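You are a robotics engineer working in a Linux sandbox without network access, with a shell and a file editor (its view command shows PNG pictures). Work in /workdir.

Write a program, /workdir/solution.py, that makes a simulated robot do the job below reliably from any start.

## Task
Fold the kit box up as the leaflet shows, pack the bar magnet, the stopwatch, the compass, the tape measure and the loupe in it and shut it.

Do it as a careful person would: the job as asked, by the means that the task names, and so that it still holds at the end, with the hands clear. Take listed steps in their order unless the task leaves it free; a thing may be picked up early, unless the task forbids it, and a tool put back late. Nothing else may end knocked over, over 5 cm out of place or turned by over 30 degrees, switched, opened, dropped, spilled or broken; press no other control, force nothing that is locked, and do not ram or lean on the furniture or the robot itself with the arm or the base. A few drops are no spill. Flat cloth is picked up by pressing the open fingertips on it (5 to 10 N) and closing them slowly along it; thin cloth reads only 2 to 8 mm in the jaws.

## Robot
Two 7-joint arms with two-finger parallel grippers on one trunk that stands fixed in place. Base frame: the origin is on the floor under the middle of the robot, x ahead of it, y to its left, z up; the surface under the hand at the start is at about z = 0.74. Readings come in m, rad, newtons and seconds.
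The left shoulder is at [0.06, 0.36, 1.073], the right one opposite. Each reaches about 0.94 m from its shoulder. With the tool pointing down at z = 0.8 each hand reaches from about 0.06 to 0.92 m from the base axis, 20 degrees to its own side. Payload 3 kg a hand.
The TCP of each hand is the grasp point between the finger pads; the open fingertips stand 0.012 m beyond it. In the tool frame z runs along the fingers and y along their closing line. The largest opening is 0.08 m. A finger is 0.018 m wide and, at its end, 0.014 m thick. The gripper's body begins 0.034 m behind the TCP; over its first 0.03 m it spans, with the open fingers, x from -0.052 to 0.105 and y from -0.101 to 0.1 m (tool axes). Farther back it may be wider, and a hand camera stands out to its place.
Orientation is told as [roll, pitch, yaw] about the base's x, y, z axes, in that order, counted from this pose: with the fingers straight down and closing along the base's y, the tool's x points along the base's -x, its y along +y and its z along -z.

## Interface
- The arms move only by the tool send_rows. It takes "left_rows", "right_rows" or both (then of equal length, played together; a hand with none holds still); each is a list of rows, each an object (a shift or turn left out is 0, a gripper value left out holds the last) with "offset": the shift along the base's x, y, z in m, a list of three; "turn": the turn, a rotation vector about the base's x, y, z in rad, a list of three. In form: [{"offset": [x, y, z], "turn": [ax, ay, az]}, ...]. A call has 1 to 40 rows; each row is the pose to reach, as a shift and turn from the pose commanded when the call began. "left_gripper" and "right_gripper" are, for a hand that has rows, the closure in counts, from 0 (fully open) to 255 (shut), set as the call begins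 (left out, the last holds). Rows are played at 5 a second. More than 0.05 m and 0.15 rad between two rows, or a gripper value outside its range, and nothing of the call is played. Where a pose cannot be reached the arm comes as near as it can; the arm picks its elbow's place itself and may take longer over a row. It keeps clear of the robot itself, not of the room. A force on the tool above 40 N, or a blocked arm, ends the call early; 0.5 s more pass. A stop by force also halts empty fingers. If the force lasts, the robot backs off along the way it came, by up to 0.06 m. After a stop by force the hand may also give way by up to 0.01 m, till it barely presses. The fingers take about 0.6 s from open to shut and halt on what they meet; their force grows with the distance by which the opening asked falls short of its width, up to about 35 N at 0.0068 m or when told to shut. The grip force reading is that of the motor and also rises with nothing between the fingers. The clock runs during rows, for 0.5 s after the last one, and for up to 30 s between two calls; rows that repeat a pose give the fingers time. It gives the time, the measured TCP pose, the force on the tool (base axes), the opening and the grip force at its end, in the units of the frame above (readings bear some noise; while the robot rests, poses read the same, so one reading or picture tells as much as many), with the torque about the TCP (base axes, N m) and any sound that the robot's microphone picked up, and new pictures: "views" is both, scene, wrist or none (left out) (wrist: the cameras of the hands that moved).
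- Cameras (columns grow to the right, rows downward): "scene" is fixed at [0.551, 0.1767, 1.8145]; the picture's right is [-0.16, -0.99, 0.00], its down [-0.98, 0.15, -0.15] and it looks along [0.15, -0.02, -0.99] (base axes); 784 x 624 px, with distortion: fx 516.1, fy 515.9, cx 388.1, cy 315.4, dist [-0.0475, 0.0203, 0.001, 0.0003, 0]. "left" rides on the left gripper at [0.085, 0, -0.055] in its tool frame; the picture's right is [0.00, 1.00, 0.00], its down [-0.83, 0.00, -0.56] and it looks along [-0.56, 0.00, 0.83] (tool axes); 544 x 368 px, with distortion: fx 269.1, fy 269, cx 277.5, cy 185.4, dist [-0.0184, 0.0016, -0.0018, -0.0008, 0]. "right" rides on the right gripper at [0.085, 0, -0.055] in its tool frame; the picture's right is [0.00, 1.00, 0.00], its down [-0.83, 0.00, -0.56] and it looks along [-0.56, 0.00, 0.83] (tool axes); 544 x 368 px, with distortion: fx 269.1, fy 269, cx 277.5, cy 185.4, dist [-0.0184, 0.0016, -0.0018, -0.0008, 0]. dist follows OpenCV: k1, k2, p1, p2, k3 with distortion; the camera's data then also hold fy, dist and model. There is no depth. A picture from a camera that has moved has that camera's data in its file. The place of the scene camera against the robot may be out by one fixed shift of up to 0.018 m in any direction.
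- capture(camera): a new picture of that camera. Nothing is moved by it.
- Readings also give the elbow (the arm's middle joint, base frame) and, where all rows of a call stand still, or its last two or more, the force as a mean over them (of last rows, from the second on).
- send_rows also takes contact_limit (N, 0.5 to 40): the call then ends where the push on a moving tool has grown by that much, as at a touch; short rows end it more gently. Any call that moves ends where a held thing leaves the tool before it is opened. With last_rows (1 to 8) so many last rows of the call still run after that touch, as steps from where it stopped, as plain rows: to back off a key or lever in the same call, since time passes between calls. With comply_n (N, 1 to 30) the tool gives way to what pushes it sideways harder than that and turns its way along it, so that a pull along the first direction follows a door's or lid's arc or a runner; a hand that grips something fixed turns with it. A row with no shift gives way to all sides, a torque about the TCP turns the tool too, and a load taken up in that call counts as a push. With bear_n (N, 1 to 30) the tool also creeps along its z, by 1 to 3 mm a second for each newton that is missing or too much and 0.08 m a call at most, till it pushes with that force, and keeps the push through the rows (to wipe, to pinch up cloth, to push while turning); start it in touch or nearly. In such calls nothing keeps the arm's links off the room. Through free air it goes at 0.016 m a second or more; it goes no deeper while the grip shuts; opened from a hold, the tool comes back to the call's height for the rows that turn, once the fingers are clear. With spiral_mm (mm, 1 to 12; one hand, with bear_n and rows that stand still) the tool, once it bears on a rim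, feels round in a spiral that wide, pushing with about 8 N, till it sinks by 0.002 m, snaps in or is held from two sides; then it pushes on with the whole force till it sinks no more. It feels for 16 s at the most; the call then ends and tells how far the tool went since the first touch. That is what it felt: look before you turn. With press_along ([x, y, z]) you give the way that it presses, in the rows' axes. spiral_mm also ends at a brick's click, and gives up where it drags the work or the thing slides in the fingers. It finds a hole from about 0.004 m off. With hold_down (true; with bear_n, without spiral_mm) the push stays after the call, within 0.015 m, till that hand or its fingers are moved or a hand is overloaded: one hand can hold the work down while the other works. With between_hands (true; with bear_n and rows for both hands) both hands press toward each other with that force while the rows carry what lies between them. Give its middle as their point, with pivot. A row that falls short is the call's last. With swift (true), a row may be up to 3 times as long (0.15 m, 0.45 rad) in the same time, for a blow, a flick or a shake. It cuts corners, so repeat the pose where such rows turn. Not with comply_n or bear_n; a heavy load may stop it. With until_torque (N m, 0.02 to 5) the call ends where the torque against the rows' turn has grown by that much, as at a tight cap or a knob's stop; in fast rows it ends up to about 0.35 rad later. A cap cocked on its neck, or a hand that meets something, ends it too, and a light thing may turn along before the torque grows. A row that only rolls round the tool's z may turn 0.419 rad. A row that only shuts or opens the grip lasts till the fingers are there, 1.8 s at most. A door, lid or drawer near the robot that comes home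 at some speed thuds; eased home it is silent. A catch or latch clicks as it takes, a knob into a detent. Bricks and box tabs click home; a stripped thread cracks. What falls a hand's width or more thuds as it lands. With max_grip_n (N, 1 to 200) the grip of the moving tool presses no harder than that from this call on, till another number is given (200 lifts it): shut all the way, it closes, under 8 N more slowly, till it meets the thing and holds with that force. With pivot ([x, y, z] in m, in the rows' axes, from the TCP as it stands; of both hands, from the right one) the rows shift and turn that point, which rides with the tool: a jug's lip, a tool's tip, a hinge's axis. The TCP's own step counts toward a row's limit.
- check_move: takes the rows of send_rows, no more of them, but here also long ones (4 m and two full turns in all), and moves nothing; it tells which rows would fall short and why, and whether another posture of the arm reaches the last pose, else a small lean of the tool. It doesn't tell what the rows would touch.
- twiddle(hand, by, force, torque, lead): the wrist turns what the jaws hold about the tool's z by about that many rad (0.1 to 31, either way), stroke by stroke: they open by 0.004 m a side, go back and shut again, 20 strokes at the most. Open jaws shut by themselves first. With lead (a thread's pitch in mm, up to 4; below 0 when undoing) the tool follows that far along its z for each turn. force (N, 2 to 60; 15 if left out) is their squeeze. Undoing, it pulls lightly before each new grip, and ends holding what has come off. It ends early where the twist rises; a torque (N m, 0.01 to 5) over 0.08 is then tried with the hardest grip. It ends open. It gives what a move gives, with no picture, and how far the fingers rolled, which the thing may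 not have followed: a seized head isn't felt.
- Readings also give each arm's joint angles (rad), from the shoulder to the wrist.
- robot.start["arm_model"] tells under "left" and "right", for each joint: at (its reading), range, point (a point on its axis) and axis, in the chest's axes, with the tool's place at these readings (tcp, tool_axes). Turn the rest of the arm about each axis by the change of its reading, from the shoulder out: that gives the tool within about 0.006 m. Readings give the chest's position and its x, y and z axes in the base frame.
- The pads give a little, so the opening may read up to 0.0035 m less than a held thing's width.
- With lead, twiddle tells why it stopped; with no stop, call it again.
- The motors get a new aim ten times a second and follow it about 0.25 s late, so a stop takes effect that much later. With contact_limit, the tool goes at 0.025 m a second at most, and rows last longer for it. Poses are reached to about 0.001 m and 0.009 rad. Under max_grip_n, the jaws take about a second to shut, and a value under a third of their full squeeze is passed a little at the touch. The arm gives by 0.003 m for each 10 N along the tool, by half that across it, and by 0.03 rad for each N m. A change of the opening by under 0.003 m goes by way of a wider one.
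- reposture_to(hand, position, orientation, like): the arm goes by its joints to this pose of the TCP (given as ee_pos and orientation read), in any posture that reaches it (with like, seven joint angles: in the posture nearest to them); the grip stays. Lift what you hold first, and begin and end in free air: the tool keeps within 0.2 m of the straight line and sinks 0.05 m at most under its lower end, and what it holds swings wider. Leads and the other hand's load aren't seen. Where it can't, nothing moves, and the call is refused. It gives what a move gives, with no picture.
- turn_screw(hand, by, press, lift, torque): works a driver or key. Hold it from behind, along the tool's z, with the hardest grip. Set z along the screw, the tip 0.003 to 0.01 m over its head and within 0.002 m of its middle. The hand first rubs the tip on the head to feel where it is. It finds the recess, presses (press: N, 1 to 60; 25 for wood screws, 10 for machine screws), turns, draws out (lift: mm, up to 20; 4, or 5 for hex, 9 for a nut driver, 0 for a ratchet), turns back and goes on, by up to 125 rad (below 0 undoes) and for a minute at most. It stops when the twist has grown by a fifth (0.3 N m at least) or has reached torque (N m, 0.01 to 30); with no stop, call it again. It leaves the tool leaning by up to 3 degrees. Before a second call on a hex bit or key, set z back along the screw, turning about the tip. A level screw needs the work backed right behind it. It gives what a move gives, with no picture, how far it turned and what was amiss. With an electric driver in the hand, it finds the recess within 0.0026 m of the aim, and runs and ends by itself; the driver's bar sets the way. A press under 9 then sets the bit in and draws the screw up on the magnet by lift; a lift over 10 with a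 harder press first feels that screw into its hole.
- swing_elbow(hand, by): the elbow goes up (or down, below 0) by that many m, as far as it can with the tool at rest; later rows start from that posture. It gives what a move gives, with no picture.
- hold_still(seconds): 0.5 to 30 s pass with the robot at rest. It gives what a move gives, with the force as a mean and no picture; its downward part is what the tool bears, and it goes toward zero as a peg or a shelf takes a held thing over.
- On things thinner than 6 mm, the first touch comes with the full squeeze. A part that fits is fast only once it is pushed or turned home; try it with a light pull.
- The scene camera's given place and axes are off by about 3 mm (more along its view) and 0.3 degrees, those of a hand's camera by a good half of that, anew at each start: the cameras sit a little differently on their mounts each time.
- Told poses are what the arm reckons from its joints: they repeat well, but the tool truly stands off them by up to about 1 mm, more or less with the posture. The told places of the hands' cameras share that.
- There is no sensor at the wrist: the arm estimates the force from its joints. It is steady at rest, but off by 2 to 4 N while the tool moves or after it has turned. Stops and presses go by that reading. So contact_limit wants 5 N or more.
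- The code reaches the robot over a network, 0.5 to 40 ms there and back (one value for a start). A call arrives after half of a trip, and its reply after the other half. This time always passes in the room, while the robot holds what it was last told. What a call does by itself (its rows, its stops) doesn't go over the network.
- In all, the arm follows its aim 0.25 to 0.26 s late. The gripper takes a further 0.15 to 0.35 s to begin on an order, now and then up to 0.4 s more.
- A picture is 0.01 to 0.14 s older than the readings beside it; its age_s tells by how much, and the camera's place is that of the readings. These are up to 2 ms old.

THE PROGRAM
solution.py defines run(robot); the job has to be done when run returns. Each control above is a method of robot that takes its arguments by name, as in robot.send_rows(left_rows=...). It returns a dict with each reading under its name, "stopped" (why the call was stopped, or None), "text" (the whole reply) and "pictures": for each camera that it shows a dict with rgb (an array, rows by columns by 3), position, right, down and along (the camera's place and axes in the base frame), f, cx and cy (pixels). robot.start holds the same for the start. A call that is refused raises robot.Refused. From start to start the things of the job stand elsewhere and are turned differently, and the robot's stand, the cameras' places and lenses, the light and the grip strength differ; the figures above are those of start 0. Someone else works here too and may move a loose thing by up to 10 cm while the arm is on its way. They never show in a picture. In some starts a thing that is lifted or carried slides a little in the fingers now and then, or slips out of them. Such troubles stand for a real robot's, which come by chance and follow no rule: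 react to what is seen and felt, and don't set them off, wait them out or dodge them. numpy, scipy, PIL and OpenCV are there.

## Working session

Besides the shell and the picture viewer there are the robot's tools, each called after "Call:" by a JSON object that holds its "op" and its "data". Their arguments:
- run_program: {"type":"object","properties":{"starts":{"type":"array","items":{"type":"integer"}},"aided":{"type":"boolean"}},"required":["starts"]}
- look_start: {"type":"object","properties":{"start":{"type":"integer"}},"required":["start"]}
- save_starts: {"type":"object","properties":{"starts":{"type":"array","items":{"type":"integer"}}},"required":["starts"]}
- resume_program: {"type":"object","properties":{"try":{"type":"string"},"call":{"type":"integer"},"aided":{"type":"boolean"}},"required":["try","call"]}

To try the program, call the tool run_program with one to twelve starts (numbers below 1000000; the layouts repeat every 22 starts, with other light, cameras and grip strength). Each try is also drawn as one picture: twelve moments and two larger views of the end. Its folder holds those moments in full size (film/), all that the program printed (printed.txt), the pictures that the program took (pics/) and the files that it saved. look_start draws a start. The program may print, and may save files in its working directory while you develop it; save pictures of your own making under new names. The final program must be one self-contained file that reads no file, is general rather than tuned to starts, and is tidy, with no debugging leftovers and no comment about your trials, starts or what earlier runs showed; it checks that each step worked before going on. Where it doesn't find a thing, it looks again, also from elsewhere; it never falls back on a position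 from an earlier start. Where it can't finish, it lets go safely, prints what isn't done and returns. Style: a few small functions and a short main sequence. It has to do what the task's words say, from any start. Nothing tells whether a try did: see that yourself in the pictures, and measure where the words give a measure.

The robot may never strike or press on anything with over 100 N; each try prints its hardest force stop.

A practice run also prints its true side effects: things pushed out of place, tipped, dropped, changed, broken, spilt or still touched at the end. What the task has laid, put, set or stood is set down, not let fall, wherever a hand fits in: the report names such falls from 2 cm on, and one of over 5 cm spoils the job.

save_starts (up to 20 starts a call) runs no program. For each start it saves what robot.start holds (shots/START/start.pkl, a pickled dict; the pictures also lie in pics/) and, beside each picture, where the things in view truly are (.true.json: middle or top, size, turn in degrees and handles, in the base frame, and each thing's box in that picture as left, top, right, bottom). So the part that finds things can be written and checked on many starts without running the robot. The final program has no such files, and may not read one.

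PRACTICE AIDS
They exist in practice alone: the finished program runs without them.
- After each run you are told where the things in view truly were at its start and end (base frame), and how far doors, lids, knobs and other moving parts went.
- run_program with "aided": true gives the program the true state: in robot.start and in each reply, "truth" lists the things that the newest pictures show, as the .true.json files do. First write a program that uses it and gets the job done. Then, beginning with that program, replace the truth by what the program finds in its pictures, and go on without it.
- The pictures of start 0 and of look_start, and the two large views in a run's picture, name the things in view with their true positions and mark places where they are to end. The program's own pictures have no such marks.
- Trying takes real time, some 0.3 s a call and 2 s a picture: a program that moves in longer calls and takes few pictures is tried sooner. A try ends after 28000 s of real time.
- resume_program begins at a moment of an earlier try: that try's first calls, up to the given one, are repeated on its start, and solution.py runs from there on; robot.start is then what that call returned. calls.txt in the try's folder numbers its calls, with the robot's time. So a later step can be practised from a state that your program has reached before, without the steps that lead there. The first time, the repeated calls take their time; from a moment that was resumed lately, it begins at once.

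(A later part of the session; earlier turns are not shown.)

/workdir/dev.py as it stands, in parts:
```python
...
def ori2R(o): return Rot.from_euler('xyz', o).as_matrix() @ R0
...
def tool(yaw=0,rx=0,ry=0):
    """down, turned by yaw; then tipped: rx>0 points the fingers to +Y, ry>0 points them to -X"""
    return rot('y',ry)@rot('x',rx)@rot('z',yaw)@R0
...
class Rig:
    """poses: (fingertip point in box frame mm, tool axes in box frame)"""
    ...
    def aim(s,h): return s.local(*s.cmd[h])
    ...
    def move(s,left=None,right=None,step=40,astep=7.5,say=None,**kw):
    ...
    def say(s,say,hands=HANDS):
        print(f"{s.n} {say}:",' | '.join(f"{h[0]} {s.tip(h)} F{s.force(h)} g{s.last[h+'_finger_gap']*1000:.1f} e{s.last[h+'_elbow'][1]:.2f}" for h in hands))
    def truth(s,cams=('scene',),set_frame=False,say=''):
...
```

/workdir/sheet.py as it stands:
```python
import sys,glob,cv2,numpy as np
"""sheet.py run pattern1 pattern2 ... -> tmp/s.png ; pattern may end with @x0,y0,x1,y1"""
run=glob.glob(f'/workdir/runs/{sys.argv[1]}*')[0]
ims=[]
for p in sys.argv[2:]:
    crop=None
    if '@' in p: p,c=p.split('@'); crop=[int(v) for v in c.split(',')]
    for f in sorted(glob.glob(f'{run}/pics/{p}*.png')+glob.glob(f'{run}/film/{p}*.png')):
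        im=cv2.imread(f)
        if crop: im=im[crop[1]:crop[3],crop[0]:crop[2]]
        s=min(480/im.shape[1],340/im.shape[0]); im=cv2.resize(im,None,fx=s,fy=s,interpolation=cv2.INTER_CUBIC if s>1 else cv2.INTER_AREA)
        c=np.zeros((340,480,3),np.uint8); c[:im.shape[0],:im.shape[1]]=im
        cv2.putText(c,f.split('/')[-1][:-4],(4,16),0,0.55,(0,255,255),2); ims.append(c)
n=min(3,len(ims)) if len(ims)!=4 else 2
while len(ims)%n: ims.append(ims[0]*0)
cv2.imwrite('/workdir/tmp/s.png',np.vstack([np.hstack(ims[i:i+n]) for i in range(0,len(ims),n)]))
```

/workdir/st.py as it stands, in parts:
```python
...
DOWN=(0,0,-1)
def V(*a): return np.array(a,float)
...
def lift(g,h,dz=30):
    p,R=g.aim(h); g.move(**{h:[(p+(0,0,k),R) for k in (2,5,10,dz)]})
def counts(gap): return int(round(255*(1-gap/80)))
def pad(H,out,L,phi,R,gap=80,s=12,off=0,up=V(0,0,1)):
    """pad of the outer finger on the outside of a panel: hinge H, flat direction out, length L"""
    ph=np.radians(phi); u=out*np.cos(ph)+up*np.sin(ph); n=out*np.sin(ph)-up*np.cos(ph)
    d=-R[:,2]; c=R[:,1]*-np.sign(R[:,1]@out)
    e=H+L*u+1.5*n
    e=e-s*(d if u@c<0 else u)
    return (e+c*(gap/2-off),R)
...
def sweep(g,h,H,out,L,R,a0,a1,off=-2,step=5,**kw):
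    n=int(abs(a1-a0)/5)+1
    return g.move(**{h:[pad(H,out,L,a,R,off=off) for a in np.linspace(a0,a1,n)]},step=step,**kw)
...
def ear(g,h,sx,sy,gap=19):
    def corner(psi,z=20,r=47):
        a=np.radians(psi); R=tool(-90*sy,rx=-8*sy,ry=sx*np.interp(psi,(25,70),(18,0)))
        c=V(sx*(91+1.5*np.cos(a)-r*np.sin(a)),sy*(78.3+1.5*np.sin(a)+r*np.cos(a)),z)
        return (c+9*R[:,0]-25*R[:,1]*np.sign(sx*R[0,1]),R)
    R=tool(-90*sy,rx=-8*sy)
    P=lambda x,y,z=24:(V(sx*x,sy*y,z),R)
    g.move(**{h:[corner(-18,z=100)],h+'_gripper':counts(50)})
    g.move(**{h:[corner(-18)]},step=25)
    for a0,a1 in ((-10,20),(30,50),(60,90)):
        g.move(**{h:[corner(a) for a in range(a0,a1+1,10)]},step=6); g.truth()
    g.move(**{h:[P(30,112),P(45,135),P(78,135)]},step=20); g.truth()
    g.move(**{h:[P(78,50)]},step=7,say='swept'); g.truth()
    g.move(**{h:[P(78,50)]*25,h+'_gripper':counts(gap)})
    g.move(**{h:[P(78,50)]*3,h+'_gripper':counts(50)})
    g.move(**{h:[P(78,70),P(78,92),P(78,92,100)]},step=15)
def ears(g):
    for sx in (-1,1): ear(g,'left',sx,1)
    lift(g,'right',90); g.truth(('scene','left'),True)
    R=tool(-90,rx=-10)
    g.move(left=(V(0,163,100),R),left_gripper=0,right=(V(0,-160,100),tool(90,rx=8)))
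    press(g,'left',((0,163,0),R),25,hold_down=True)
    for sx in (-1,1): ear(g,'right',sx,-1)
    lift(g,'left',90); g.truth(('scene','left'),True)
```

Call:
{"op": "resume_program", "data": {"try": "runs/021_start0", "call": 48, "aided": true}}

```text
start 0: the program ran to its end; ended at 197 s after 72 calls; force stops 1, the hardest at 44 N; side effects: none; picture: runs/024_start0/film.png
truly, at the start (base frame, m): kit box middle [0.732, 0.029, 0.741], turned 177.0 degrees; bar magnet middle [0.75, 0.37, 0.748], turned -79.0 degrees; kit box inside top [0.732, 0.027, 0.743], turned 177.0 degrees; stopwatch middle [0.815, -0.362, 0.748], turned -69.0 degrees; compass middle [0.585, 0.304, 0.748], turned -109.0 degrees; tape measure middle [0.905, 0.254, 0.749], turned -109.0 degrees; loupe middle [0.684, -0.37, 0.751], turned -77.0 degrees; kit box right lid wing middle [0.62, -0.179, 0.741], turned to 0.0 degrees (shut 90.0, open 0.0); kit box lid flap middle [0.717, -0.278, 0.741], turned to 0.0 degrees (shut 90.0, open 0.0); kit box lid middle [0.722, -0.18, 0.741], turned to 0.0 degrees (shut 90.0, open 0.0); kit box right back ear middle [0.615, -0.073, 0.741], turned to 0.0 degrees (shut 90.0, open 0.0); kit box left lid wing middle [0.824, -0.188, 0.741], turned to 0.0 degrees (shut 90.0, open 0.0); kit box back wall middle [0.727, -0.078, 0.741], turned to -0.0 degrees (shut 90.0, open 0.0); kit box right front ear middle [0.625, 0.142, 0.741], turned to -0.0 degrees (shut 90.0, open 0.0); kit box left back ear middle [0.839, -0.083, 0.741], turned to 0.0 degrees (shut 90.0, open 0.0); kit box inner wall middle [0.74, 0.193, 0.741], turned to -0.0 degrees (shut 90.0, open 0.0)
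truly, at the end (base frame, m): kit box middle [0.59, 0.068, 0.742], turned -174.0 degrees; bar magnet middle [0.75, 0.37, 0.748], turned -79.0 degrees; kit box inside top [0.59, 0.066, 0.743], turned -174.0 degrees; stopwatch middle [0.815, -0.362, 0.748], turned -69.0 degrees; compass middle [0.585, 0.304, 0.748], turned -109.0 degrees; tape measure middle [0.905, 0.254, 0.749], turned -109.0 degrees; loupe middle [0.684, -0.37, 0.751], turned -77.0 degrees; kit box left back ear middle [0.667, -0.014, 0.773], turned to 65.8 degrees (shut 90.0, open 0.0); kit box wall top middle [0.575, 0.203, 0.742], turned to -0.1 degrees (shut 90.0, open 0.0); kit box inner wall middle [0.572, 0.231, 0.742], turned to 0.1 degrees (shut 90.0, open 0.0); kit box front wall middle [0.578, 0.174, 0.742], turned to -0.0 degrees (shut 90.0, open 0.0); kit box left front ear middle [0.646, 0.152, 0.773], turned to 91.3 degrees (shut 90.0, open 0.0); kit box right front ear middle [0.517, 0.138, 0.774], turned to 91.4 degrees (shut 90.0, open 0.0); kit box back wall middle [0.602, -0.039, 0.741], turned to 0.0 degrees (shut 90.0, open 0.0); kit box lid middle [0.613, -0.14, 0.741], turned to 0.0 degrees (shut 90.0, open 0.0); kit box left lid wing middle [0.714, -0.133, 0.742], turned to 0.2 degrees (shut 90.0, open 0.0)
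truly, parts that move: kit box right lid wing turns from 90 (shut) to 0 (open) degrees: 0 at the start, 0 to 0 on the way, 0 at the end; kit box lid flap turns from 90 (shut) to 0 (open) degrees: 0 at the start, 0 to 0 on the way, 0 at the end; kit box lid turns from 90 (shut) to 0 (open) degrees: 0 at the start, 0 to 0.1 on the way, 0 at the end; kit box right back ear turns from 90 (shut) to 0 (open) degrees: 0 at the start, 0 to 156 on the way, 90.6 at the end; kit box left lid wing turns from 90 (shut) to 0 (open) degrees: 0 at the start, 0 to 0.2 on the way, 0.2 at the end; kit box back wall turns from 90 (shut) to 0 (open) degrees: -0 at the start, -0.7 to -0 on the way, 0 at the end; kit box right front ear turns from 90 (shut) to 0 (open) degrees: -0 at the start, -0 to 157.4 on the way, 91.4 at the end; kit box left back ear turns from 90 (shut) to 0 (open) degrees: 0 at the start, -0.8 to 128.2 on the way, 65.8 at the end
   T  box [0.58, 0.043, 0.741] yaw -0.4 tilt 0 nS=75 fS=77 fBE=-1
   T  box [0.58, 0.043, 0.741] yaw -0.4 tilt 0 nS=75 nFE=19 fBE=-1
   T  box [0.58, 0.043, 0.741] yaw -0.4 tilt 0 nFE=49 fBE=-1
   T  box [0.58, 0.043, 0.741] yaw -0.4 tilt 0 nS=74 nFE=91 fBE=-1
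   T  box [0.58, 0.043, 0.741] yaw -0.4 tilt 0 nS=71 nFE=44 fBE=-1
13 swept: l [-78.3  48.9  24.7] F[-3.1 -1.3  3.4] g49.9 e0.33
   T  box [0.58, 0.043, 0.741] yaw -0.4 tilt 0 nS=71 fS=77 nFE=136 fBE=-1
   T  box [0.58, 0.043, 0.741] yaw -0.4 tilt 0 nS=74 fS=77 nFE=92 fFE=20 fBE=-1
   T  box [0.58, 0.043, 0.741] yaw -0.4 tilt 0 nS=74 fS=77 nFE=92 fFE=49 fBE=-1
   T  box [0.58, 0.043, 0.741] yaw -0.4 tilt 0 fS=76 nFE=92 fFE=92 fBE=-1
   T  box [0.58, 0.043, 0.741] yaw -0.4 tilt 0 nS=74 fS=74 fFE=45 fBE=-1
28 swept: l [78.  48.8 24.5] F[-3.2 -2.   3.6] g50.4 e0.33
   T  box [0.58, 0.043, 0.741] yaw -0.4 tilt 0 nS=74 fS=73 fFE=136 fBE=-1
   T  box [0.578, 0.042, 0.742] yaw -0.4 tilt 0 nS=74 fS=76 fFE=92 fBE=-1
   T  box [0.579, 0.042, 0.742] yaw -0.9 tilt 0 nS=74 nFE=92 fFE=92 nBE=14
   T  box [0.579, 0.042, 0.742] yaw -0.4 tilt 0 nFE=92 fFE=92 nBE=43 fBE=-1
   T  box [0.579, 0.042, 0.742] yaw -0.4 tilt 0 nS=75 nFE=92 fFE=92 nBE=84 fBE=-1
   T  box [0.579, 0.042, 0.742] yaw -0.4 tilt 0 nS=71 nFE=92 fFE=92 nBE=41
50 swept: r [-81.4 -52.7  19. ] F[ 7.1 -4.8  2.8] g50.2 e-0.29
   T  box [0.578, 0.042, 0.742] yaw -0.9 tilt 0 nS=70 nFE=92 fFE=92 nBE=136
   T  box [0.579, 0.042, 0.742] yaw -0.9 tilt 0 nFE=92 fFE=92 nBE=91 fBE=19
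   T  box [0.579, 0.042, 0.742] yaw -0.9 tilt 0 nFE=92 fFE=92 nBE=91 fBE=47
   T  box [0.579, 0.042, 0.742] yaw -0.9 tilt 0 fS=76 nFE=92 fFE=92 nBE=91 fBE=88
   T  box [0.579, 0.042, 0.742] yaw -0.9 tilt 0 fS=72 nFE=92 fFE=92 fBE=44
65 swept: r [ 81.6 -63.9  21.3] F[ 13.4 -23.7   5.9] g51.6 e-0.29
   T  box [0.598, 0.052, 0.742] yaw 6.1 tilt 0 fS=83 nFE=92 fFE=92 nBE=91 fBE=128 BW=-1
  ! 67 None ['stopped in row 1 (left hand): the force on the tool passed its limit at 44 N (the readings are from after the stop); the commanded pose is now the measured one']
   T  box [0.59, 0.068, 0.742] yaw 6.1 tilt 0 nFE=91 fFE=91 nBE=91 fBE=66
```

```bash
cd /workdir && python - <<'EOF'
s=open('st.py').read()
s=s.replace('''    p,R=g.aim(h); g.move(**{h:[(p+(0,0,k),R) for k in (2,5,10,dz)]})''','''    p,R=g.aim(h); g.move(**{h:[(p+(0,0,k),R) for k in (2,5,10,dz,dz,dz)]})
    g.cmd[h]=(np.array(g.last[h+'_ee_pos']),ori2R(g.last[h+'_orientation'])); g.dirty[h]=False''')
a=s.index("    for a0,a1 in ((-10,20)");b=s.index('def ears(')
s=s[:a]+'''    g.move(**{h:[corner(a) for a in range(-10,101,10)]+[corner(100)]*4},step=7)
    g.move(**{h:[P(30,108),P(45,130),P(84,130)]},step=20)
    g.move(**{h:[P(84,70),P(78,50)]},step=7)
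    g.move(**{h:[P(78,50)]*22,h+'_gripper':counts(gap)})
    g.move(**{h:[P(80,50)]*3,h+'_gripper':counts(56)})
    g.move(**{h:[P(84,70),P(84,92),P(84,92,100)]},step=15); g.truth()
'''+s[b:]
s=s.replace("corner(-18,z=100)],h+'_gripper':counts(50)","corner(-18,z=100)],h+'_gripper':counts(56)").replace("c+9*R[:,0]-25*R","c+9*R[:,0]-28*R")
s+='''def grip_wall(g,h='right',sx=-1,y=-45):
    R=tool(90,rx=10)
    g.move(**{h:[(V(sx*92,y,100),R)],h+'_gripper':counts(50)})
    g.move(**{h:[(V(sx*92,y,26),R),(V(sx*86.6,y,26),R)]},step=25)
    g.move(**{h:[(V(sx*86.6,y,26),R)]*3,h+'_gripper':255},say='wall')
def front(g):
    grip_wall(g)
    R=tool(0,rx=-20); H=V(-71,81.5,2.5)
    p,_=pad(H,Y,106,0,R,off=9,s=16)
    g.move(left=[(V(p[0],p[1],100),R)],left_gripper=0)
    g.move(left=[(p+(0,0,30),R),(p,R)],step=15,say='under')
    for a0,a1 in ((0,30),(35,60),(65,100)):
        sweep(g,'left',H,Y,106,R,a0,a1,step=10,say=f'at{a1}'); g.truth()
    g.r.hold_still(seconds=2)
    sweep(g,'left',H,Y,106,R,95,55,off=3,step=15); lift(g,'left',50); g.truth()
def inner(g,x=40):
    def P(y,z,lean=20,gap=40):
        R=tool(0,rx=-lean); return (V(x,y,z)+R[:,1]*(gap/2+7),R)
    arc=lambda c,r,a:(c[0]+r*np.cos(np.radians(a)),c[1]+r*np.sin(np.radians(a)))
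    g.move(left=[P(175,140),P(175,60)],left_gripper=counts(40))
    g.move(left=[P(*arc((81.5,2.5),92,a)) for a in range(40,91,10)],step=10,say='up'); g.truth()
    for A in ((100,115,130),(140,150,160,170)):
        g.move(left=[P(*arc((77,55),39,a)) for a in A],step=6,say=f'over{A[-1]}',views='both'); g.truth((None,))
    g.move(right=[g.aim('right')]*3,right_gripper=counts(50)); lift(g,'right',90)
    g.move(right=(V(-40,-220,120),tool(90)))
    for y,z,lean in ((39,45,14),(40,33,6),(41,22,0)):
        g.move(left=P(y,z,lean),step=4,astep=3,say=f'z{z}',views='both'); g.truth((None,))
    for gap in (28,18,0):
        g.move(left=[(V(x,83-max(gap,10)/2,22),tool(0))]*5,left_gripper=counts(gap),say=f'gap{gap}',views='both'); g.truth((None,))
    g.move(left=[g.aim('left')]*3,left_gripper=counts(40),views='both'); g.truth((None,))
    lift(g,'left',130); g.truth(('scene','left'),True)
'''
open('st.py','w').write(s)
EOF
cat > e1.py <<'EOF'
def run(robot):
    g=Rig(robot); g.truth(('scene','left'),True)
    ears(g); print('EARS END',g.n); front(g); print('FRONT END',g.n); inner(g)
EOF
cat dev.py st.py e1.py > solution.py
```

```text
(no output)
```

Call:
{"op": "resume_program", "data": {"try": "runs/021_start0", "call": 48, "aided": true}}

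```text
start 0: the program ran to its end; ended at 240 s after 81 calls; force stops 0; side effects: none; picture: runs/025_start0/film.png
truly, at the start (base frame, m): kit box middle [0.732, 0.029, 0.741], turned 177.0 degrees; bar magnet middle [0.75, 0.37, 0.748], turned -79.0 degrees; kit box inside top [0.732, 0.027, 0.743], turned 177.0 degrees; stopwatch middle [0.815, -0.362, 0.748], turned -69.0 degrees; compass middle [0.585, 0.304, 0.748], turned -109.0 degrees; tape measure middle [0.905, 0.254, 0.749], turned -109.0 degrees; loupe middle [0.684, -0.37, 0.751], turned -77.0 degrees; kit box right lid wing middle [0.62, -0.179, 0.741], turned to 0.0 degrees (shut 90.0, open 0.0); kit box lid flap middle [0.717, -0.278, 0.741], turned to 0.0 degrees (shut 90.0, open 0.0); kit box lid middle [0.722, -0.18, 0.741], turned to 0.0 degrees (shut 90.0, open 0.0); kit box right back ear middle [0.615, -0.073, 0.741], turned to 0.0 degrees (shut 90.0, open 0.0); kit box left lid wing middle [0.824, -0.188, 0.741], turned to 0.0 degrees (shut 90.0, open 0.0); kit box back wall middle [0.727, -0.078, 0.741], turned to -0.0 degrees (shut 90.0, open 0.0); kit box right front ear middle [0.625, 0.142, 0.741], turned to -0.0 degrees (shut 90.0, open 0.0); kit box left back ear middle [0.839, -0.083, 0.741], turned to 0.0 degrees (shut 90.0, open 0.0); kit box inner wall middle [0.74, 0.193, 0.741], turned to -0.0 degrees (shut 90.0, open 0.0)
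truly, at the end (base frame, m): kit box middle [0.583, 0.043, 0.742], turned 179.0 degrees; bar magnet middle [0.75, 0.37, 0.748], turned -79.0 degrees; kit box inside top [0.582, 0.041, 0.743], turned 179.0 degrees; stopwatch middle [0.815, -0.362, 0.748], turned -69.0 degrees; compass middle [0.585, 0.304, 0.748], turned -109.0 degrees; tape measure middle [0.905, 0.254, 0.749], turned -109.0 degrees; loupe middle [0.684, -0.37, 0.751], turned -77.0 degrees; kit box inner wall middle [0.584, 0.134, 0.803], turned to 41.3 degrees (shut 90.0, open 0.0); kit box wall top middle [0.584, 0.155, 0.785], turned to 51.2 degrees (shut 90.0, open 0.0); kit box left front ear middle [0.647, 0.121, 0.772], turned to 88.1 degrees (shut 90.0, open 0.0); kit box lid middle [0.579, -0.166, 0.741], turned to 0.0 degrees (shut 90.0, open 0.0); kit box right lid wing middle [0.478, -0.168, 0.742], turned to 0.0 degrees (shut 90.0, open 0.0); kit box front wall middle [0.584, 0.14, 0.762], turned to 52.2 degrees (shut 90.0, open 0.0); kit box lid flap middle [0.578, -0.264, 0.742], turned to 0.2 degrees (shut 90.0, open 0.0); kit box right front ear middle [0.519, 0.124, 0.773], turned to 86.6 degrees (shut 90.0, open 0.0); kit box left side middle [0.674, 0.042, 0.767], turned to 78.1 degrees (shut 90.0, open 0.0)
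truly, parts that move: kit box right lid wing turns from 90 (shut) to 0 (open) degrees: 0 at the start, 0 to 0 on the way, 0 at the end; kit box lid flap turns from 90 (shut) to 0 (open) degrees: 0 at the start, 0 to 0.2 on the way, 0.2 at the end; kit box lid turns from 90 (shut) to 0 (open) degrees: 0 at the start, 0 to 0.1 on the way, 0 at the end; kit box right back ear turns from 90 (shut) to 0 (open) degrees: 0 at the start, 0 to 156.3 on the way, 89.5 at the end; kit box left lid wing turns from 90 (shut) to 0 (open) degrees: 0 at the start, 0 to 0.3 on the way, 0.3 at the end; kit box back wall turns from 90 (shut) to 0 (open) degrees: -0 at the start, -0.2 to 0.3 on the way, -0 at the end; kit box right front ear turns from 90 (shut) to 0 (open) degrees: -0 at the start, -0 to 157 on the way, 86.6 at the end; kit box left back ear turns from 90 (shut) to 0 (open) degrees: 0 at the start, -0.8 to 157.5 on the way, 88.2 at the end
 box [0.578, 0.041, 0.742] yaw -1.0 tilt 0 nS=90 nFE=91 fFE=90 nBE=90 fBE=89 FW=22 WT=9 IW=8
56 at60: l [-71.2  92.3  97.1] F[ 2.3  5.1 -6.8] g79.9 e0.35
   T  box [0.578, 0.042, 0.742] yaw -1.0 tilt 0 nS=90 nFE=91 fFE=90 nBE=90 fBE=89 FW=53 WT=8 IW=7
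  ! 58 at100 ['left hand out of reach, approached as far as the arm can: row 6 (row 6: the arm would meet the other arm; short by 0.003 m and 0.0 rad)']
58 at100: l [-71.3  47.2 111.4] F[ 3.   4.7 -6. ] g79.9 e0.33
   T  box [0.577, 0.042, 0.742] yaw -1.0 tilt 0 nS=90 nFE=91 fFE=90 nBE=90 fBE=89 FW=83 WT=7 IW=6
  ! 60 None ['left hand out of reach, approached as far as the arm can: row 1 (row 1: the arm would meet the other arm; short by 0.008 m and 0.0 rad)']
  ! 61 None ['left hand out of reach, approached as far as the arm can: row 2 (row 2: the arm would meet the other arm; short by 0.004 m and 0.0 rad)']
   T  box [0.577, 0.042, 0.742] yaw -1.0 tilt 0 nS=90 nFE=91 fFE=90 nBE=90 fBE=89 FW=84 WT=6 IW=6
FRONT END 62
64 up: l [ 40.2 107.2  85.1] F[ 3.   4.9 -5.6] g39.8 e0.35
   T  box [0.578, 0.041, 0.742] yaw -2.0 tilt 1 nS=90 fS=75 nFE=91 fFE=90 nBE=90 FW=90 WT=5 IW=4
66 over130: l [41.4 78.7 76.1] F[ 4.9  8.9 -5. ] g39.4 e0.34
   T  box [0.579, 0.038, 0.743] yaw -3.0 tilt 1 nS=90 fS=76 nBE=90 fBE=89 FW=91 WT=31 IW=13
67 over170: l [41.8 64.7 55.8] F[3.2 8.1 0. ] g39.6 e0.33
   T  box [0.579, 0.037, 0.741] yaw -3.0 tilt 0 nS=90 fS=82 nBE=90 fBE=89 FW=91 WT=64 IW=13
71 z45: l [41.5 63.1 46. ] F[-1.6  2.9  9. ] g40.6 e0.31
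   T  box [0.578, 0.036, 0.741] yaw -3.0 tilt 0 nS=88 fS=90 fBE=89 FW=91 WT=76 IW=26
72 z33: l [41.8 64.1 45.5] F[-4.9  5.5 24.9] g40.3 e0.29
   T  box [0.579, 0.036, 0.741] yaw -3.5 tilt 0 nS=89 fS=92 fBE=89 FW=91 WT=78 IW=30
73 z22: l [40.8 66.7 23.4] F[ 1.7  2.3 -4.3] g40.6 e0.26
   T  box [0.578, 0.046, 0.742] yaw -1.7 tilt 0 nS=89 fS=89 nBE=90 fBE=88 FW=88 WT=88 IW=50
74 gap28: l [41.3 68.6 23.2] F[ 3.7  3.5 -2. ] g28.8 e0.26
   T  box [0.579, 0.042, 0.741] yaw -0.9 tilt 0 nS=90 fS=90 nBE=90 fBE=88 FW=89 WT=93 IW=55
75 gap18: l [40.3 73.3 23.1] F[ 2.6  2.9 -1.3] g20.2 e0.27
   T  box [0.579, 0.042, 0.741] yaw -1.3 tilt 0 nS=90 fS=90 nBE=90 fBE=88 FW=89 WT=94 IW=67
76 gap0: l [40.8 77.4 23.9] F[ 0.8  3.7 -1.9] g16.8 e0.27
   T  box [0.579, 0.045, 0.742] yaw -0.9 tilt 0 nS=89 fS=89 nBE=90 fBE=88 FW=90 WT=81 IW=84
   T  box [0.58, 0.054, 0.741] yaw -0.9 tilt 0 nS=88 fS=88 nBE=90 fBE=88 FW=88 WT=77 IW=63
   T  box [0.583, 0.043, 0.742] yaw -0.9 tilt 0 nS=76 fS=78 nBE=90 FW=52 WT=51 IW=41
```

```bash
cd /workdir && grep -n "END\|!" runs/025_start0/printed.txt | cut -c1-150; ls runs/025_start0/pics | grep left.png | tail -11 | tr '\n' ' '; f=($(ls runs/025_start0/pics | grep left.png | tail -10 | sed 's/.png//')); python sheet.py 025 ${f[1]} ${f[3]} ${f[4]} ${f[6]} ${f[7]} ${f[9]}
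```

```text
8:EARS END 48
15:  ! 58 at100 ['left hand out of reach, approached as far as the arm can: row 6 (row 6: the arm would meet the other arm; short by 0.003 m and 0.0 r
18:  ! 60 None ['left hand out of reach, approached as far as the arm can: row 1 (row 1: the arm would meet the other arm; short by 0.008 m and 0.0 ra
19:  ! 61 None ['left hand out of reach, approached as far as the arm can: row 2 (row 2: the arm would meet the other arm; short by 0.004 m and 0.0 ra
21:FRONT END 62
122_left.png 142_left.png 143_left.png 147_left.png 148_left.png 149_left.png 150_left.png 151_left.png 152_left.png 153_left.png 156_left.png 
```

View /workdir/tmp/s.png

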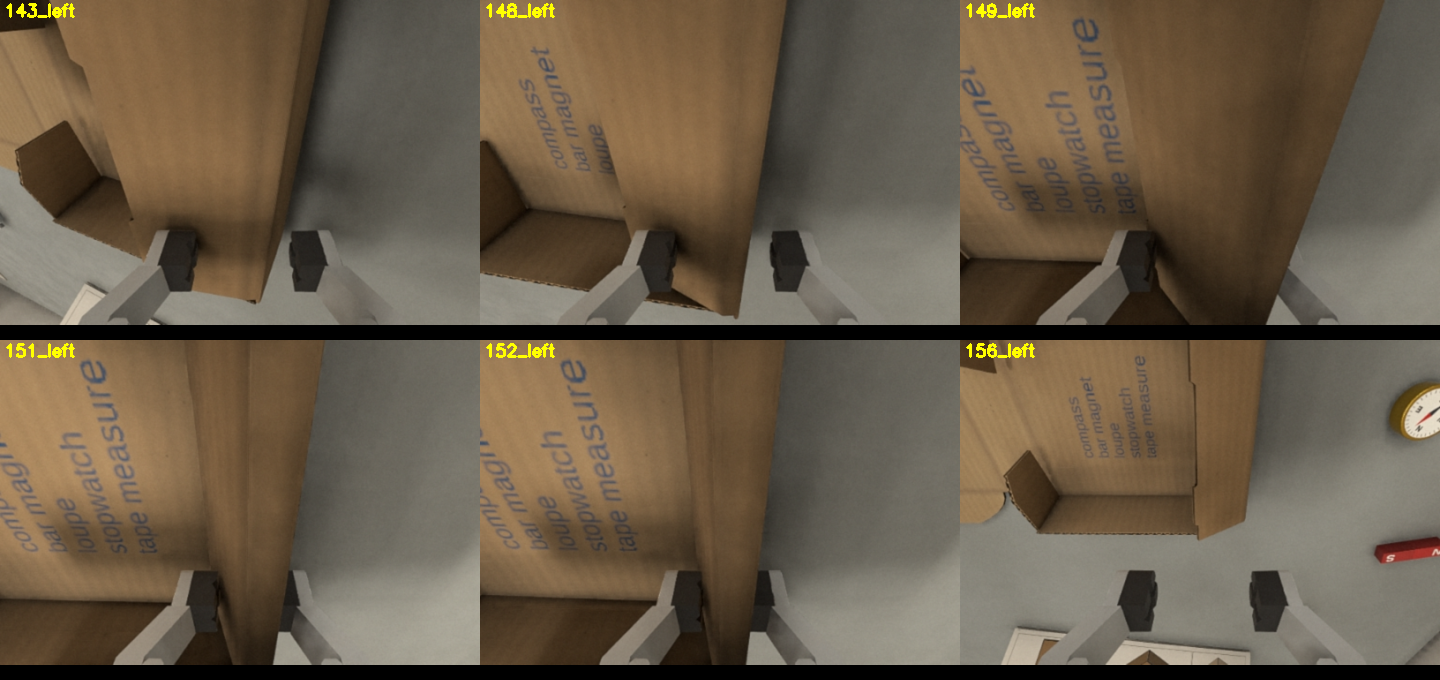

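```bash
cd /workdir
cat > e1.py <<'EOF'
def run(robot):
    g=Rig(robot); g.truth(('scene',),True)
    g.move(right=(V(-30,-120,70),tool(90,rx=22)),say='look'); g.truth(('right',))
    for z in (16,12):
        p,R=g.aim('left')
        g.move(left=[(p,R)]*3,left_gripper=counts(26))
        g.move(left=[(V(p[0],p[1],z),R)],step=4)
        g.move(left=[g.aim('left')]*8,left_gripper=255,say=f'z{z}'); g.truth(('right',))
        print([l for l in g.last['text'].split('\n') if 'grip' in l or 'sound' in l])
EOF
cat dev.py st.py e1.py > solution.py
```

```text
(no output)
```

Call:
{"op": "resume_program", "data": {"try": "runs/025_start0", "call": 124, "aided": true}}

```text
start 0: the program ran to its end; ended at 246 s after 11 calls; force stops 0; side effects: kit box front is still touched; kit box inner is still touched; picture: runs/026_start0/film.png
truly, at the start (base frame, m): kit box middle [0.732, 0.029, 0.741], turned 177.0 degrees; bar magnet middle [0.75, 0.37, 0.748], turned -79.0 degrees; kit box inside top [0.732, 0.027, 0.743], turned 177.0 degrees; stopwatch middle [0.815, -0.362, 0.748], turned -69.0 degrees; compass middle [0.585, 0.304, 0.748], turned -109.0 degrees; tape measure middle [0.905, 0.254, 0.749], turned -109.0 degrees; loupe middle [0.684, -0.37, 0.751], turned -77.0 degrees; kit box right lid wing middle [0.62, -0.179, 0.741], turned to 0.0 degrees (shut 90.0, open 0.0); kit box lid flap middle [0.717, -0.278, 0.741], turned to 0.0 degrees (shut 90.0, open 0.0); kit box lid middle [0.722, -0.18, 0.741], turned to 0.0 degrees (shut 90.0, open 0.0); kit box right back ear middle [0.615, -0.073, 0.741], turned to 0.0 degrees (shut 90.0, open 0.0); kit box left lid wing middle [0.824, -0.188, 0.741], turned to 0.0 degrees (shut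 90.0, open 0.0); kit box back wall middle [0.727, -0.078, 0.741], turned to -0.0 degrees (shut 90.0, open 0.0); kit box right front ear middle [0.625, 0.142, 0.741], turned to -0.0 degrees (shut 90.0, open 0.0); kit box left back ear middle [0.839, -0.083, 0.741], turned to 0.0 degrees (shut 90.0, open 0.0); kit box inner wall middle [0.74, 0.193, 0.741], turned to -0.0 degrees (shut 90.0, open 0.0)
truly, at the end (base frame, m): kit box middle [0.579, 0.037, 0.742], turned 179.0 degrees; bar magnet middle [0.75, 0.37, 0.748], turned -79.0 degrees; kit box inside top [0.579, 0.036, 0.743], turned 179.0 degrees; stopwatch middle [0.815, -0.362, 0.748], turned -69.0 degrees; compass middle [0.585, 0.304, 0.748], turned -109.0 degrees; tape measure middle [0.905, 0.254, 0.749], turned -109.0 degrees; loupe middle [0.684, -0.37, 0.751], turned -77.0 degrees; kit box front wall middle [0.58, 0.119, 0.768], turned to 89.8 degrees (shut 90.0, open 0.0); kit box inner wall middle [0.58, 0.113, 0.769], turned to 104.7 degrees (shut 90.0, open 0.0); kit box wall top middle [0.58, 0.116, 0.794], turned to 75.6 degrees (shut 90.0, open 0.0); kit box right back ear middle [0.519, -0.04, 0.768], turned to 89.4 degrees (shut 90.0, open 0.0); kit box back wall middle [0.577, -0.07, 0.742], turned to 0.1 degrees (shut 90.0, open 0.0); kit box left side middle [0.666, 0.036, 0.767], turned to 88.6 degrees (shut 90.0, open 0.0); kit box right front ear middle [0.522, 0.117, 0.768], turned to 89.6 degrees (shut 90.0, open 0.0); kit box left back ear middle [0.636, -0.043, 0.768], turned to 87.9 degrees (shut 90.0, open 0.0); kit box lid middle [0.575, -0.172, 0.742], turned to 0.0 degrees (shut 90.0, open 0.0)
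truly, parts that move: kit box right lid wing turns from 90 (shut) to 0 (open) degrees: 0 at the start, 0 to 0 on the way, 0 at the end; kit box lid flap turns from 90 (shut) to 0 (open) degrees: 0 at the start, 0 to 0 on the way, 0 at the end; kit box lid turns from 90 (shut) to 0 (open) degrees: 0 at the start, 0 to 0.1 on the way, 0 at the end; kit box right back ear turns from 90 (shut) to 0 (open) degrees: 0 at the start, 0 to 156.3 on the way, 89.4 at the end; kit box left lid wing turns from 90 (shut) to 0 (open) degrees: 0 at the start, 0 to 0.2 on the way, 0.2 at the end; kit box back wall turns from 90 (shut) to 0 (open) degrees: -0 at the start, -0.2 to 0.3 on the way, 0.1 at the end; kit box right front ear turns from 90 (shut) to 0 (open) degrees: -0 at the start, -0 to 157 on the way, 89.6 at the end; kit box left back ear turns from 90 (shut) to 0 (open) degrees: 0 at the start, -0.8 to 157.5 on the way, 87.9 at the end
   T  box [0.579, 0.042, 0.741] yaw -1.3 tilt 0 nS=90 fS=90 nBE=90 fBE=88 FW=89 WT=94 IW=67
2 look: r [ -29.4 -121.8   70.8] F[ 5.3 -4.8  1.5] g50.4 e-0.38
   T  box [0.579, 0.042, 0.741] yaw -1.3 tilt 0 fS=90 nFE=90 nBE=90 fBE=88 FW=89 WT=94 IW=67
6 z16: l [38.7 73.7 17.3] F[ 2.8  4.  -1.5] g9.1 e0.26
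   T  box [0.579, 0.037, 0.742] yaw -1.3 tilt 0 fS=88 nFE=90 nBE=89 fBE=88 FW=90 WT=73 IW=107
['left_gripper_force: 35.5', 'right_gripper_force: 0.1']
10 z12: l [38.2 73.8 11. ] F[ 2.7  2.6 -5.2] g9.1 e0.26
   T  box [0.579, 0.037, 0.742] yaw -1.3 tilt 0 fS=89 nFE=90 nBE=89 fBE=88 FW=90 WT=76 IW=105
['left_gripper_force: 35.1', 'right_gripper_force: 0.0']
```

```bash
cd /workdir && tail -6 runs/026_start0/calls.txt | tr '\n' ';'; cat > e1.py <<'EOF'
def run(robot):
    g=Rig(robot); g.truth(('right',),True); g.say('start')
    p,R=g.aim('left')
    g.move(left=[(p,R)]*5,left_gripper=255,max_grip_n=14,say='light'); g.truth(('right',))
    g.move(left=[(p-(0,0,5),R)],step=0.7,say='down'); g.truth(('right',))
    g.move(left=[g.aim('left')]*5,left_gripper=counts(30),max_grip_n=200,say='open'); g.truth(('right',))
    lift(g,'left',130); g.truth(('scene','left','right'),True)
EOF
cat dev.py st.py e1.py > solution.py
```

```text
130 241.1 s send_rows;131 241.2 s capture;132 242.9 s send_rows;133 243.6 s send_rows;134 246.1 s send_rows;135 246.1 s capture;
```

Call:
{"op": "resume_program", "data": {"try": "runs/026_start0", "call": 130, "aided": true}}

```text
start 0: the program ran to its end; ended at 249 s after 11 calls; force stops 0; side effects: none; picture: runs/027_start0/film.png
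truly, at the start (base frame, m): kit box middle [0.732, 0.029, 0.741], turned 177.0 degrees; bar magnet middle [0.75, 0.37, 0.748], turned -79.0 degrees; kit box inside top [0.732, 0.027, 0.743], turned 177.0 degrees; stopwatch middle [0.815, -0.362, 0.748], turned -69.0 degrees; compass middle [0.585, 0.304, 0.748], turned -109.0 degrees; tape measure middle [0.905, 0.254, 0.749], turned -109.0 degrees; loupe middle [0.684, -0.37, 0.751], turned -77.0 degrees; kit box right lid wing middle [0.62, -0.179, 0.741], turned to 0.0 degrees (shut 90.0, open 0.0); kit box lid flap middle [0.717, -0.278, 0.741], turned to 0.0 degrees (shut 90.0, open 0.0); kit box lid middle [0.722, -0.18, 0.741], turned to 0.0 degrees (shut 90.0, open 0.0); kit box right back ear middle [0.615, -0.073, 0.741], turned to 0.0 degrees (shut 90.0, open 0.0); kit box left lid wing middle [0.824, -0.188, 0.741], turned to 0.0 degrees (shut 90.0, open 0.0); kit box back wall middle [0.727, -0.078, 0.741], turned to -0.0 degrees (shut 90.0, open 0.0); kit box right front ear middle [0.625, 0.142, 0.741], turned to -0.0 degrees (shut 90.0, open 0.0); kit box left back ear middle [0.839, -0.083, 0.741], turned to 0.0 degrees (shut 90.0, open 0.0); kit box inner wall middle [0.74, 0.193, 0.741], turned to -0.0 degrees (shut 90.0, open 0.0)
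truly, at the end (base frame, m): kit box middle [0.579, 0.038, 0.742], turned 179.0 degrees; bar magnet middle [0.75, 0.37, 0.748], turned -79.0 degrees; kit box inside top [0.579, 0.036, 0.743], turned 179.0 degrees; stopwatch middle [0.815, -0.362, 0.748], turned -69.0 degrees; compass middle [0.585, 0.304, 0.748], turned -109.0 degrees; tape measure middle [0.905, 0.254, 0.749], turned -109.0 degrees; loupe middle [0.684, -0.37, 0.751], turned -77.0 degrees; kit box right back ear middle [0.519, -0.04, 0.768], turned to 89.4 degrees (shut 90.0, open 0.0); kit box back wall middle [0.577, -0.07, 0.741], turned to -0.0 degrees (shut 90.0, open 0.0); kit box wall top middle [0.58, 0.116, 0.793], turned to 75.0 degrees (shut 90.0, open 0.0); kit box left back ear middle [0.636, -0.043, 0.768], turned to 87.9 degrees (shut 90.0, open 0.0); kit box lid middle [0.575, -0.172, 0.741], turned to 0.0 degrees (shut 90.0, open 0.0); kit box inner wall middle [0.58, 0.112, 0.769], turned to 103.9 degrees (shut 90.0, open 0.0); kit box front wall middle [0.58, 0.119, 0.767], turned to 89.6 degrees (shut 90.0, open 0.0); kit box right lid wing middle [0.474, -0.173, 0.742], turned to 0.0 degrees (shut 90.0, open 0.0); kit box right side middle [0.492, 0.039, 0.767], turned to 88.5 degrees (shut 90.0, open 0.0)
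truly, parts that move: kit box right lid wing turns from 90 (shut) to 0 (open) degrees: 0 at the start, 0 to 0 on the way, 0 at the end; kit box lid flap turns from 90 (shut) to 0 (open) degrees: 0 at the start, 0 to 0 on the way, 0 at the end; kit box lid turns from 90 (shut) to 0 (open) degrees: 0 at the start, 0 to 0 on the way, 0 at the end; kit box right back ear turns from 90 (shut) to 0 (open) degrees: 0 at the start, 0 to 89.8 on the way, 89.4 at the end; kit box left lid wing turns from 90 (shut) to 0 (open) degrees: 0 at the start, 0 to 0 on the way, 0 at the end; kit box back wall turns from 90 (shut) to 0 (open) degrees: -0 at the start, -0 to -0 on the way, -0 at the end; kit box right front ear turns from 90 (shut) to 0 (open) degrees: -0 at the start, -0 to 89.9 on the way, 89.6 at the end; kit box left back ear turns from 90 (shut) to 0 (open) degrees: 0 at the start, 0 to 88.3 on the way, 87.9 at the end
   T  box [0.579, 0.037, 0.742] yaw -1.3 tilt 0 fS=88 nFE=90 nBE=89 fBE=88 FW=90 WT=73 IW=107
1 start: l [38.5 78.7 17.3] F[ 2.8  4.  -1.5] g9.1 e0.26 | r [ -29.6 -116.3   71.1] F[ 5.8 -3.1  2.1] g50.4 e-0.38
2 light: l [38.9 78.6 17.2] F[ 4.   3.5 -1.4] g9.4 e0.26
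   T  box [0.579, 0.037, 0.742] yaw -0.9 tilt 0 fS=88 nFE=90 nBE=89 fBE=88 FW=90 WT=73 IW=107
4 down: l [38.9 78.6 17. ] F[-0.7  4.7  9.5] g9.4 e0.26
   T  box [0.579, 0.037, 0.741] yaw -0.9 tilt 0 fS=88 nFE=90 nBE=89 fBE=88 FW=90 WT=75 IW=106
6 open: l [38.8 78.8 17. ] F[ 3.7  2.5 -5.1] g30.2 e0.26
   T  box [0.579, 0.038, 0.742] yaw -0.9 tilt 0 fS=88 nFE=90 nBE=89 fBE=88 FW=90 WT=75 IW=104
   T  box [0.579, 0.038, 0.742] yaw -0.9 tilt 0 nS=88 nBE=89 fBE=88 FW=90 WT=75 IW=104
```

```bash
cd /workdir && f=($(ls runs/027_start0/pics | grep -E "(left|right|scene).png" | sed 's/.png//')); echo ${f[@]}; python sheet.py 027 ${f[-1]} ${f[-1]}@180,120,400,280 ${f[-2]} ${f[-3]}@250,250,650,550
```

```text
166_right 168_right 170_right 173_right 175_scene 176_left 177_right
```

View /workdir/tmp/s.png

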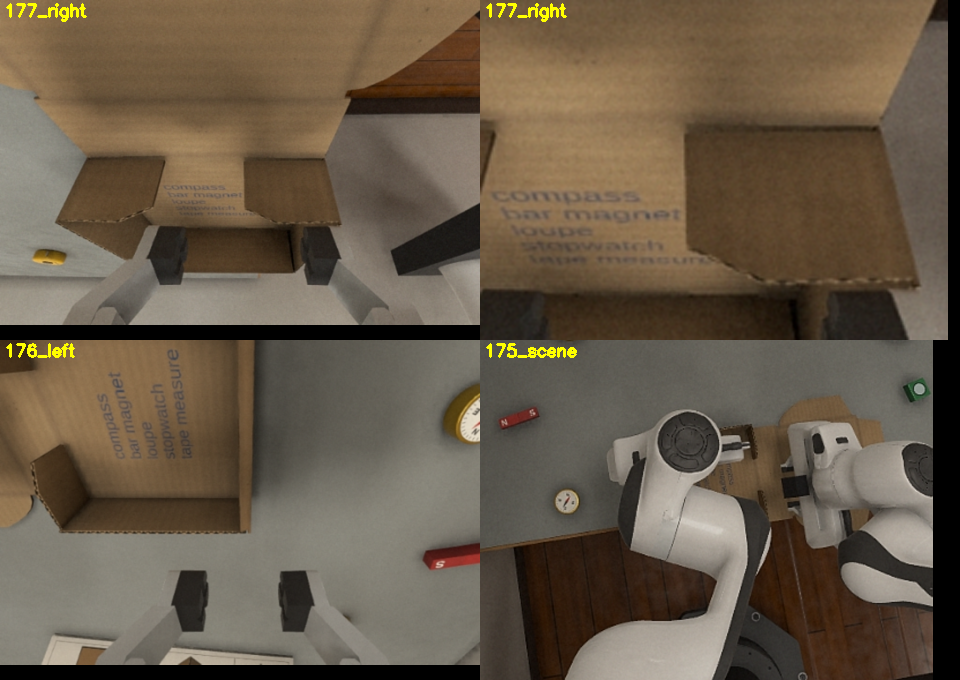

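```bash
cd /workdir
tail -2 runs/027_start0/calls.txt; cat tmp/ortho.py | head -30; cat > e1.py <<'EOF'
def run(robot):
    g=Rig(robot); g.truth(('left',),True); g.say('start')
    R=tool(0)
    g.move(left=[(V(30,77,75),R)]*4,left_gripper=255)
    g.move(left=(V(30,77,60),R),step=10)
    g.move(left=(V(30,77,45),R),contact_limit=5,step=0.8,say='touch')
    for F in (12,28):
        g.move(left=[g.aim('left')]*8,bear_n=F,press_along=DOWN,say=f'F{F}'); g.truth(('right',))
    print(g.last.keys()); 
    lift(g,'left',60); g.truth(('right',))
    g.move(right=(V(20,-215,200),tool(0,ry=-12)),left=(V(0,200,150),R)); g.truth(('right',))
EOF
cat dev.py st.py e1.py > solution.py
```

```text
140 249.2 s capture
141 249.2 s capture
import sys; sys.path.insert(0,'/workdir')
from lib import *
def ortho(p,c,yaw,X=(-0.16,0.16),Y=(-0.35,0.21),res=0.00033,z=0.743):
    # picture: right = -Y, down = -X
    ys=np.arange(Y[1],Y[0],-res); xs=np.arange(X[1],X[0],-res)
    YY,XX=np.meshgrid(ys,xs)
    cs,sn=np.cos(yaw),np.sin(yaw)
    P=np.stack([c[0]+cs*XX-sn*YY,c[1]+sn*XX+cs*YY,np.full_like(XX,z)],-1)
    uv=project(p,P).astype(np.float32)
    return cv2.remap(p['rgb'],uv[...,0],uv[...,1],cv2.INTER_CUBIC)
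def grid(im,X=(-0.16,0.16),Y=(-0.35,0.21),res=0.00033):
    for y in np.arange(-0.34,0.21,0.02):
        c=int((Y[1]-y)/res); cv2.line(im,(c,0),(c,12),(255,255,0),1); cv2.putText(im,str(int(round(y*1000))),(c-14,26),0,0.4,(255,255,0),1)
    for x in np.arange(-0.14,0.16,0.02):
        r=int((X[1]-x)/res); cv2.line(im,(0,r),(12,r),(255,255,0),1); cv2.putText(im,str(int(round(x*1000))),(14,r+4),0,0.4,(255,255,0),1)
    for y in np.arange(-0.34,0.21,0.02):
        for x in np.arange(-0.14,0.16,0.02):
            cv2.circle(im,(int((Y[1]-y)/res),int((X[1]-x)/res)),1,(0,255,255),-1)
    return im
if __name__=='__main__':
    c=(0.732,0.029); yaw=np.radians(-2.75)
    a=ortho(load('runs/004_start0/pics/009_left.png'),c,yaw)
    b=ortho(load('runs/004_start0/pics/011_right.png'),c,yaw)
    k=int((0.21+0.035)/0.00033)
    a[:,k:]=b[:,k:]
    cv2.imwrite('tmp/a.png',grid(a)[:,:,::-1])
```

Call:
{"op": "resume_program", "data": {"try": "runs/027_start0", "call": 141, "aided": true}}

```text
start 0: the program ran to its end; ended at 263 s after 12 calls; force stops 0; side effects: none; picture: runs/028_start0/film.png
truly, at the start (base frame, m): kit box middle [0.732, 0.029, 0.741], turned 177.0 degrees; bar magnet middle [0.75, 0.37, 0.748], turned -79.0 degrees; kit box inside top [0.732, 0.027, 0.743], turned 177.0 degrees; stopwatch middle [0.815, -0.362, 0.748], turned -69.0 degrees; compass middle [0.585, 0.304, 0.748], turned -109.0 degrees; tape measure middle [0.905, 0.254, 0.749], turned -109.0 degrees; loupe middle [0.684, -0.37, 0.751], turned -77.0 degrees; kit box right lid wing middle [0.62, -0.179, 0.741], turned to 0.0 degrees (shut 90.0, open 0.0); kit box lid flap middle [0.717, -0.278, 0.741], turned to 0.0 degrees (shut 90.0, open 0.0); kit box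 lid middle [0.722, -0.18, 0.741], turned to 0.0 degrees (shut 90.0, open 0.0); kit box right back ear middle [0.615, -0.073, 0.741], turned to 0.0 degrees (shut 90.0, open 0.0); kit box left lid wing middle [0.824, -0.188, 0.741], turned to 0.0 degrees (shut 90.0, open 0.0); kit box back wall middle [0.727, -0.078, 0.741], turned to -0.0 degrees (shut 90.0, open 0.0); kit box right front ear middle [0.625, 0.142, 0.741], turned to -0.0 degrees (shut 90.0, open 0.0); kit box left back ear middle [0.839, -0.083, 0.741], turned to 0.0 degrees (shut 90.0, open 0.0); kit box inner wall middle [0.74, 0.193, 0.741], turned to -0.0 degrees (shut 90.0, open 0.0)
truly, at the end (base frame, m): kit box middle [0.58, 0.038, 0.742], turned 179.0 degrees; bar magnet middle [0.75, 0.37, 0.748], turned -79.0 degrees; kit box inside top [0.58, 0.036, 0.743], turned 179.0 degrees; stopwatch middle [0.815, -0.362, 0.748], turned -69.0 degrees; compass middle [0.585, 0.304, 0.748], turned -109.0 degrees; tape measure middle [0.905, 0.254, 0.749], turned -109.0 degrees; loupe middle [0.684, -0.37, 0.751], turned -77.0 degrees; kit box wall top middle [0.581, 0.116, 0.793], turned to 88.1 degrees (shut 90.0, open 0.0); kit box front wall middle [0.581, 0.12, 0.767], turned to 89.4 degrees (shut 90.0, open 0.0); kit box inner wall middle [0.581, 0.112, 0.768], turned to 91.1 degrees (shut 90.0, open 0.0); kit box left front ear middle [0.639, 0.115, 0.767], turned to 89.6 degrees (shut 90.0, open 0.0); kit box lid middle [0.576, -0.171, 0.741], turned to 0.1 degrees (shut 90.0, open 0.0); kit box left lid wing middle [0.677, -0.177, 0.742], turned to 0.2 degrees (shut 90.0, open 0.0); kit box lid flap middle [0.574, -0.269, 0.742], turned to 0.0 degrees (shut 90.0, open 0.0); kit box left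 back ear middle [0.637, -0.043, 0.767], turned to 87.9 degrees (shut 90.0, open 0.0); kit box back wall middle [0.578, -0.069, 0.742], turned to -0.1 degrees (shut 90.0, open 0.0)
truly, parts that move: kit box right lid wing turns from 90 (shut) to 0 (open) degrees: 0 at the start, 0 to 0 on the way, 0 at the end; kit box lid flap turns from 90 (shut) to 0 (open) degrees: 0 at the start, 0 to 0 on the way, 0 at the end; kit box lid turns from 90 (shut) to 0 (open) degrees: 0 at the start, 0 to 0.1 on the way, 0.1 at the end; kit box right back ear turns from 90 (shut) to 0 (open) degrees: 0 at the start, 0 to 89.4 on the way, 89.4 at the end; kit box left lid wing turns from 90 (shut) to 0 (open) degrees: 0 at the start, 0 to 0.2 on the way, 0.2 at the end; kit box back wall turns from 90 (shut) to 0 (open) degrees: -0 at the start, -0.1 to -0 on the way, -0.1 at the end; kit box right front ear turns from 90 (shut) to 0 (open) degrees: -0 at the start, -0 to 90.6 on the way, 89.6 at the end; kit box left back ear turns from 90 (shut) to 0 (open) degrees: 0 at the start, 0 to 87.9 on the way, 87.9 at the end
   T  box [0.579, 0.038, 0.742] yaw -0.9 tilt 0 nS=88 nBE=89 fBE=88 FW=90 WT=75 IW=104
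1 start: l [ 38.8  77.  140.1] F[ 2.4  3.7 -4.9] g30.2 e0.29 | r [ -30.7 -116.8   71.1] F[ 5.6 -2.8  3.1] g50.4 e-0.38
4 touch: l [30.1 77.8 56.3] F[-1.7  0.7  0.3] g0.0 e0.27
  ! 5 F12 ['heard: click, click']
5 F12: l [30.9 77.  55.6] F[-6.   1.1 12.3] g0.0 e0.27
   T  box [0.58, 0.038, 0.741] yaw -1.3 tilt 0 fS=89 nFE=90 nBE=89 fBE=88 FW=90 WT=81 IW=98
7 F28: l [31.1 76.2 54.9] F[-9.8  1.9 27.8] g0.0 e0.27
   T  box [0.58, 0.038, 0.741] yaw -1.3 tilt 0 fS=89 nFE=91 nBE=89 fBE=88 FW=90 WT=88 IW=91
dict_keys(['stopped', 'text', 'time', 'left_ee_pos', 'left_orientation', 'left_wrist_force', 'left_mean force', 'left_moment', 'left_finger_gap', 'left_gripper_force', 'left_joint angles', 'left_elbow', 'right_ee_pos', 'right_orientation', 'right_wrist_force', 'right_mean force', 'right_moment', 'right_finger_gap', 'right_gripper_force', 'right_joint angles', 'right_elbow', "left joints allow a turn about the tool's z of", 'chest position', 'chest axes', 'truth', 'pictures'])
   T  box [0.58, 0.038, 0.742] yaw -1.3 tilt 0 fS=89 nFE=90 nBE=89 fBE=88 FW=89 WT=88 IW=91
   T  box [0.58, 0.038, 0.742] yaw -1.2 tilt 0 fFE=90 fBE=88 FW=89 WT=88 IW=91
```

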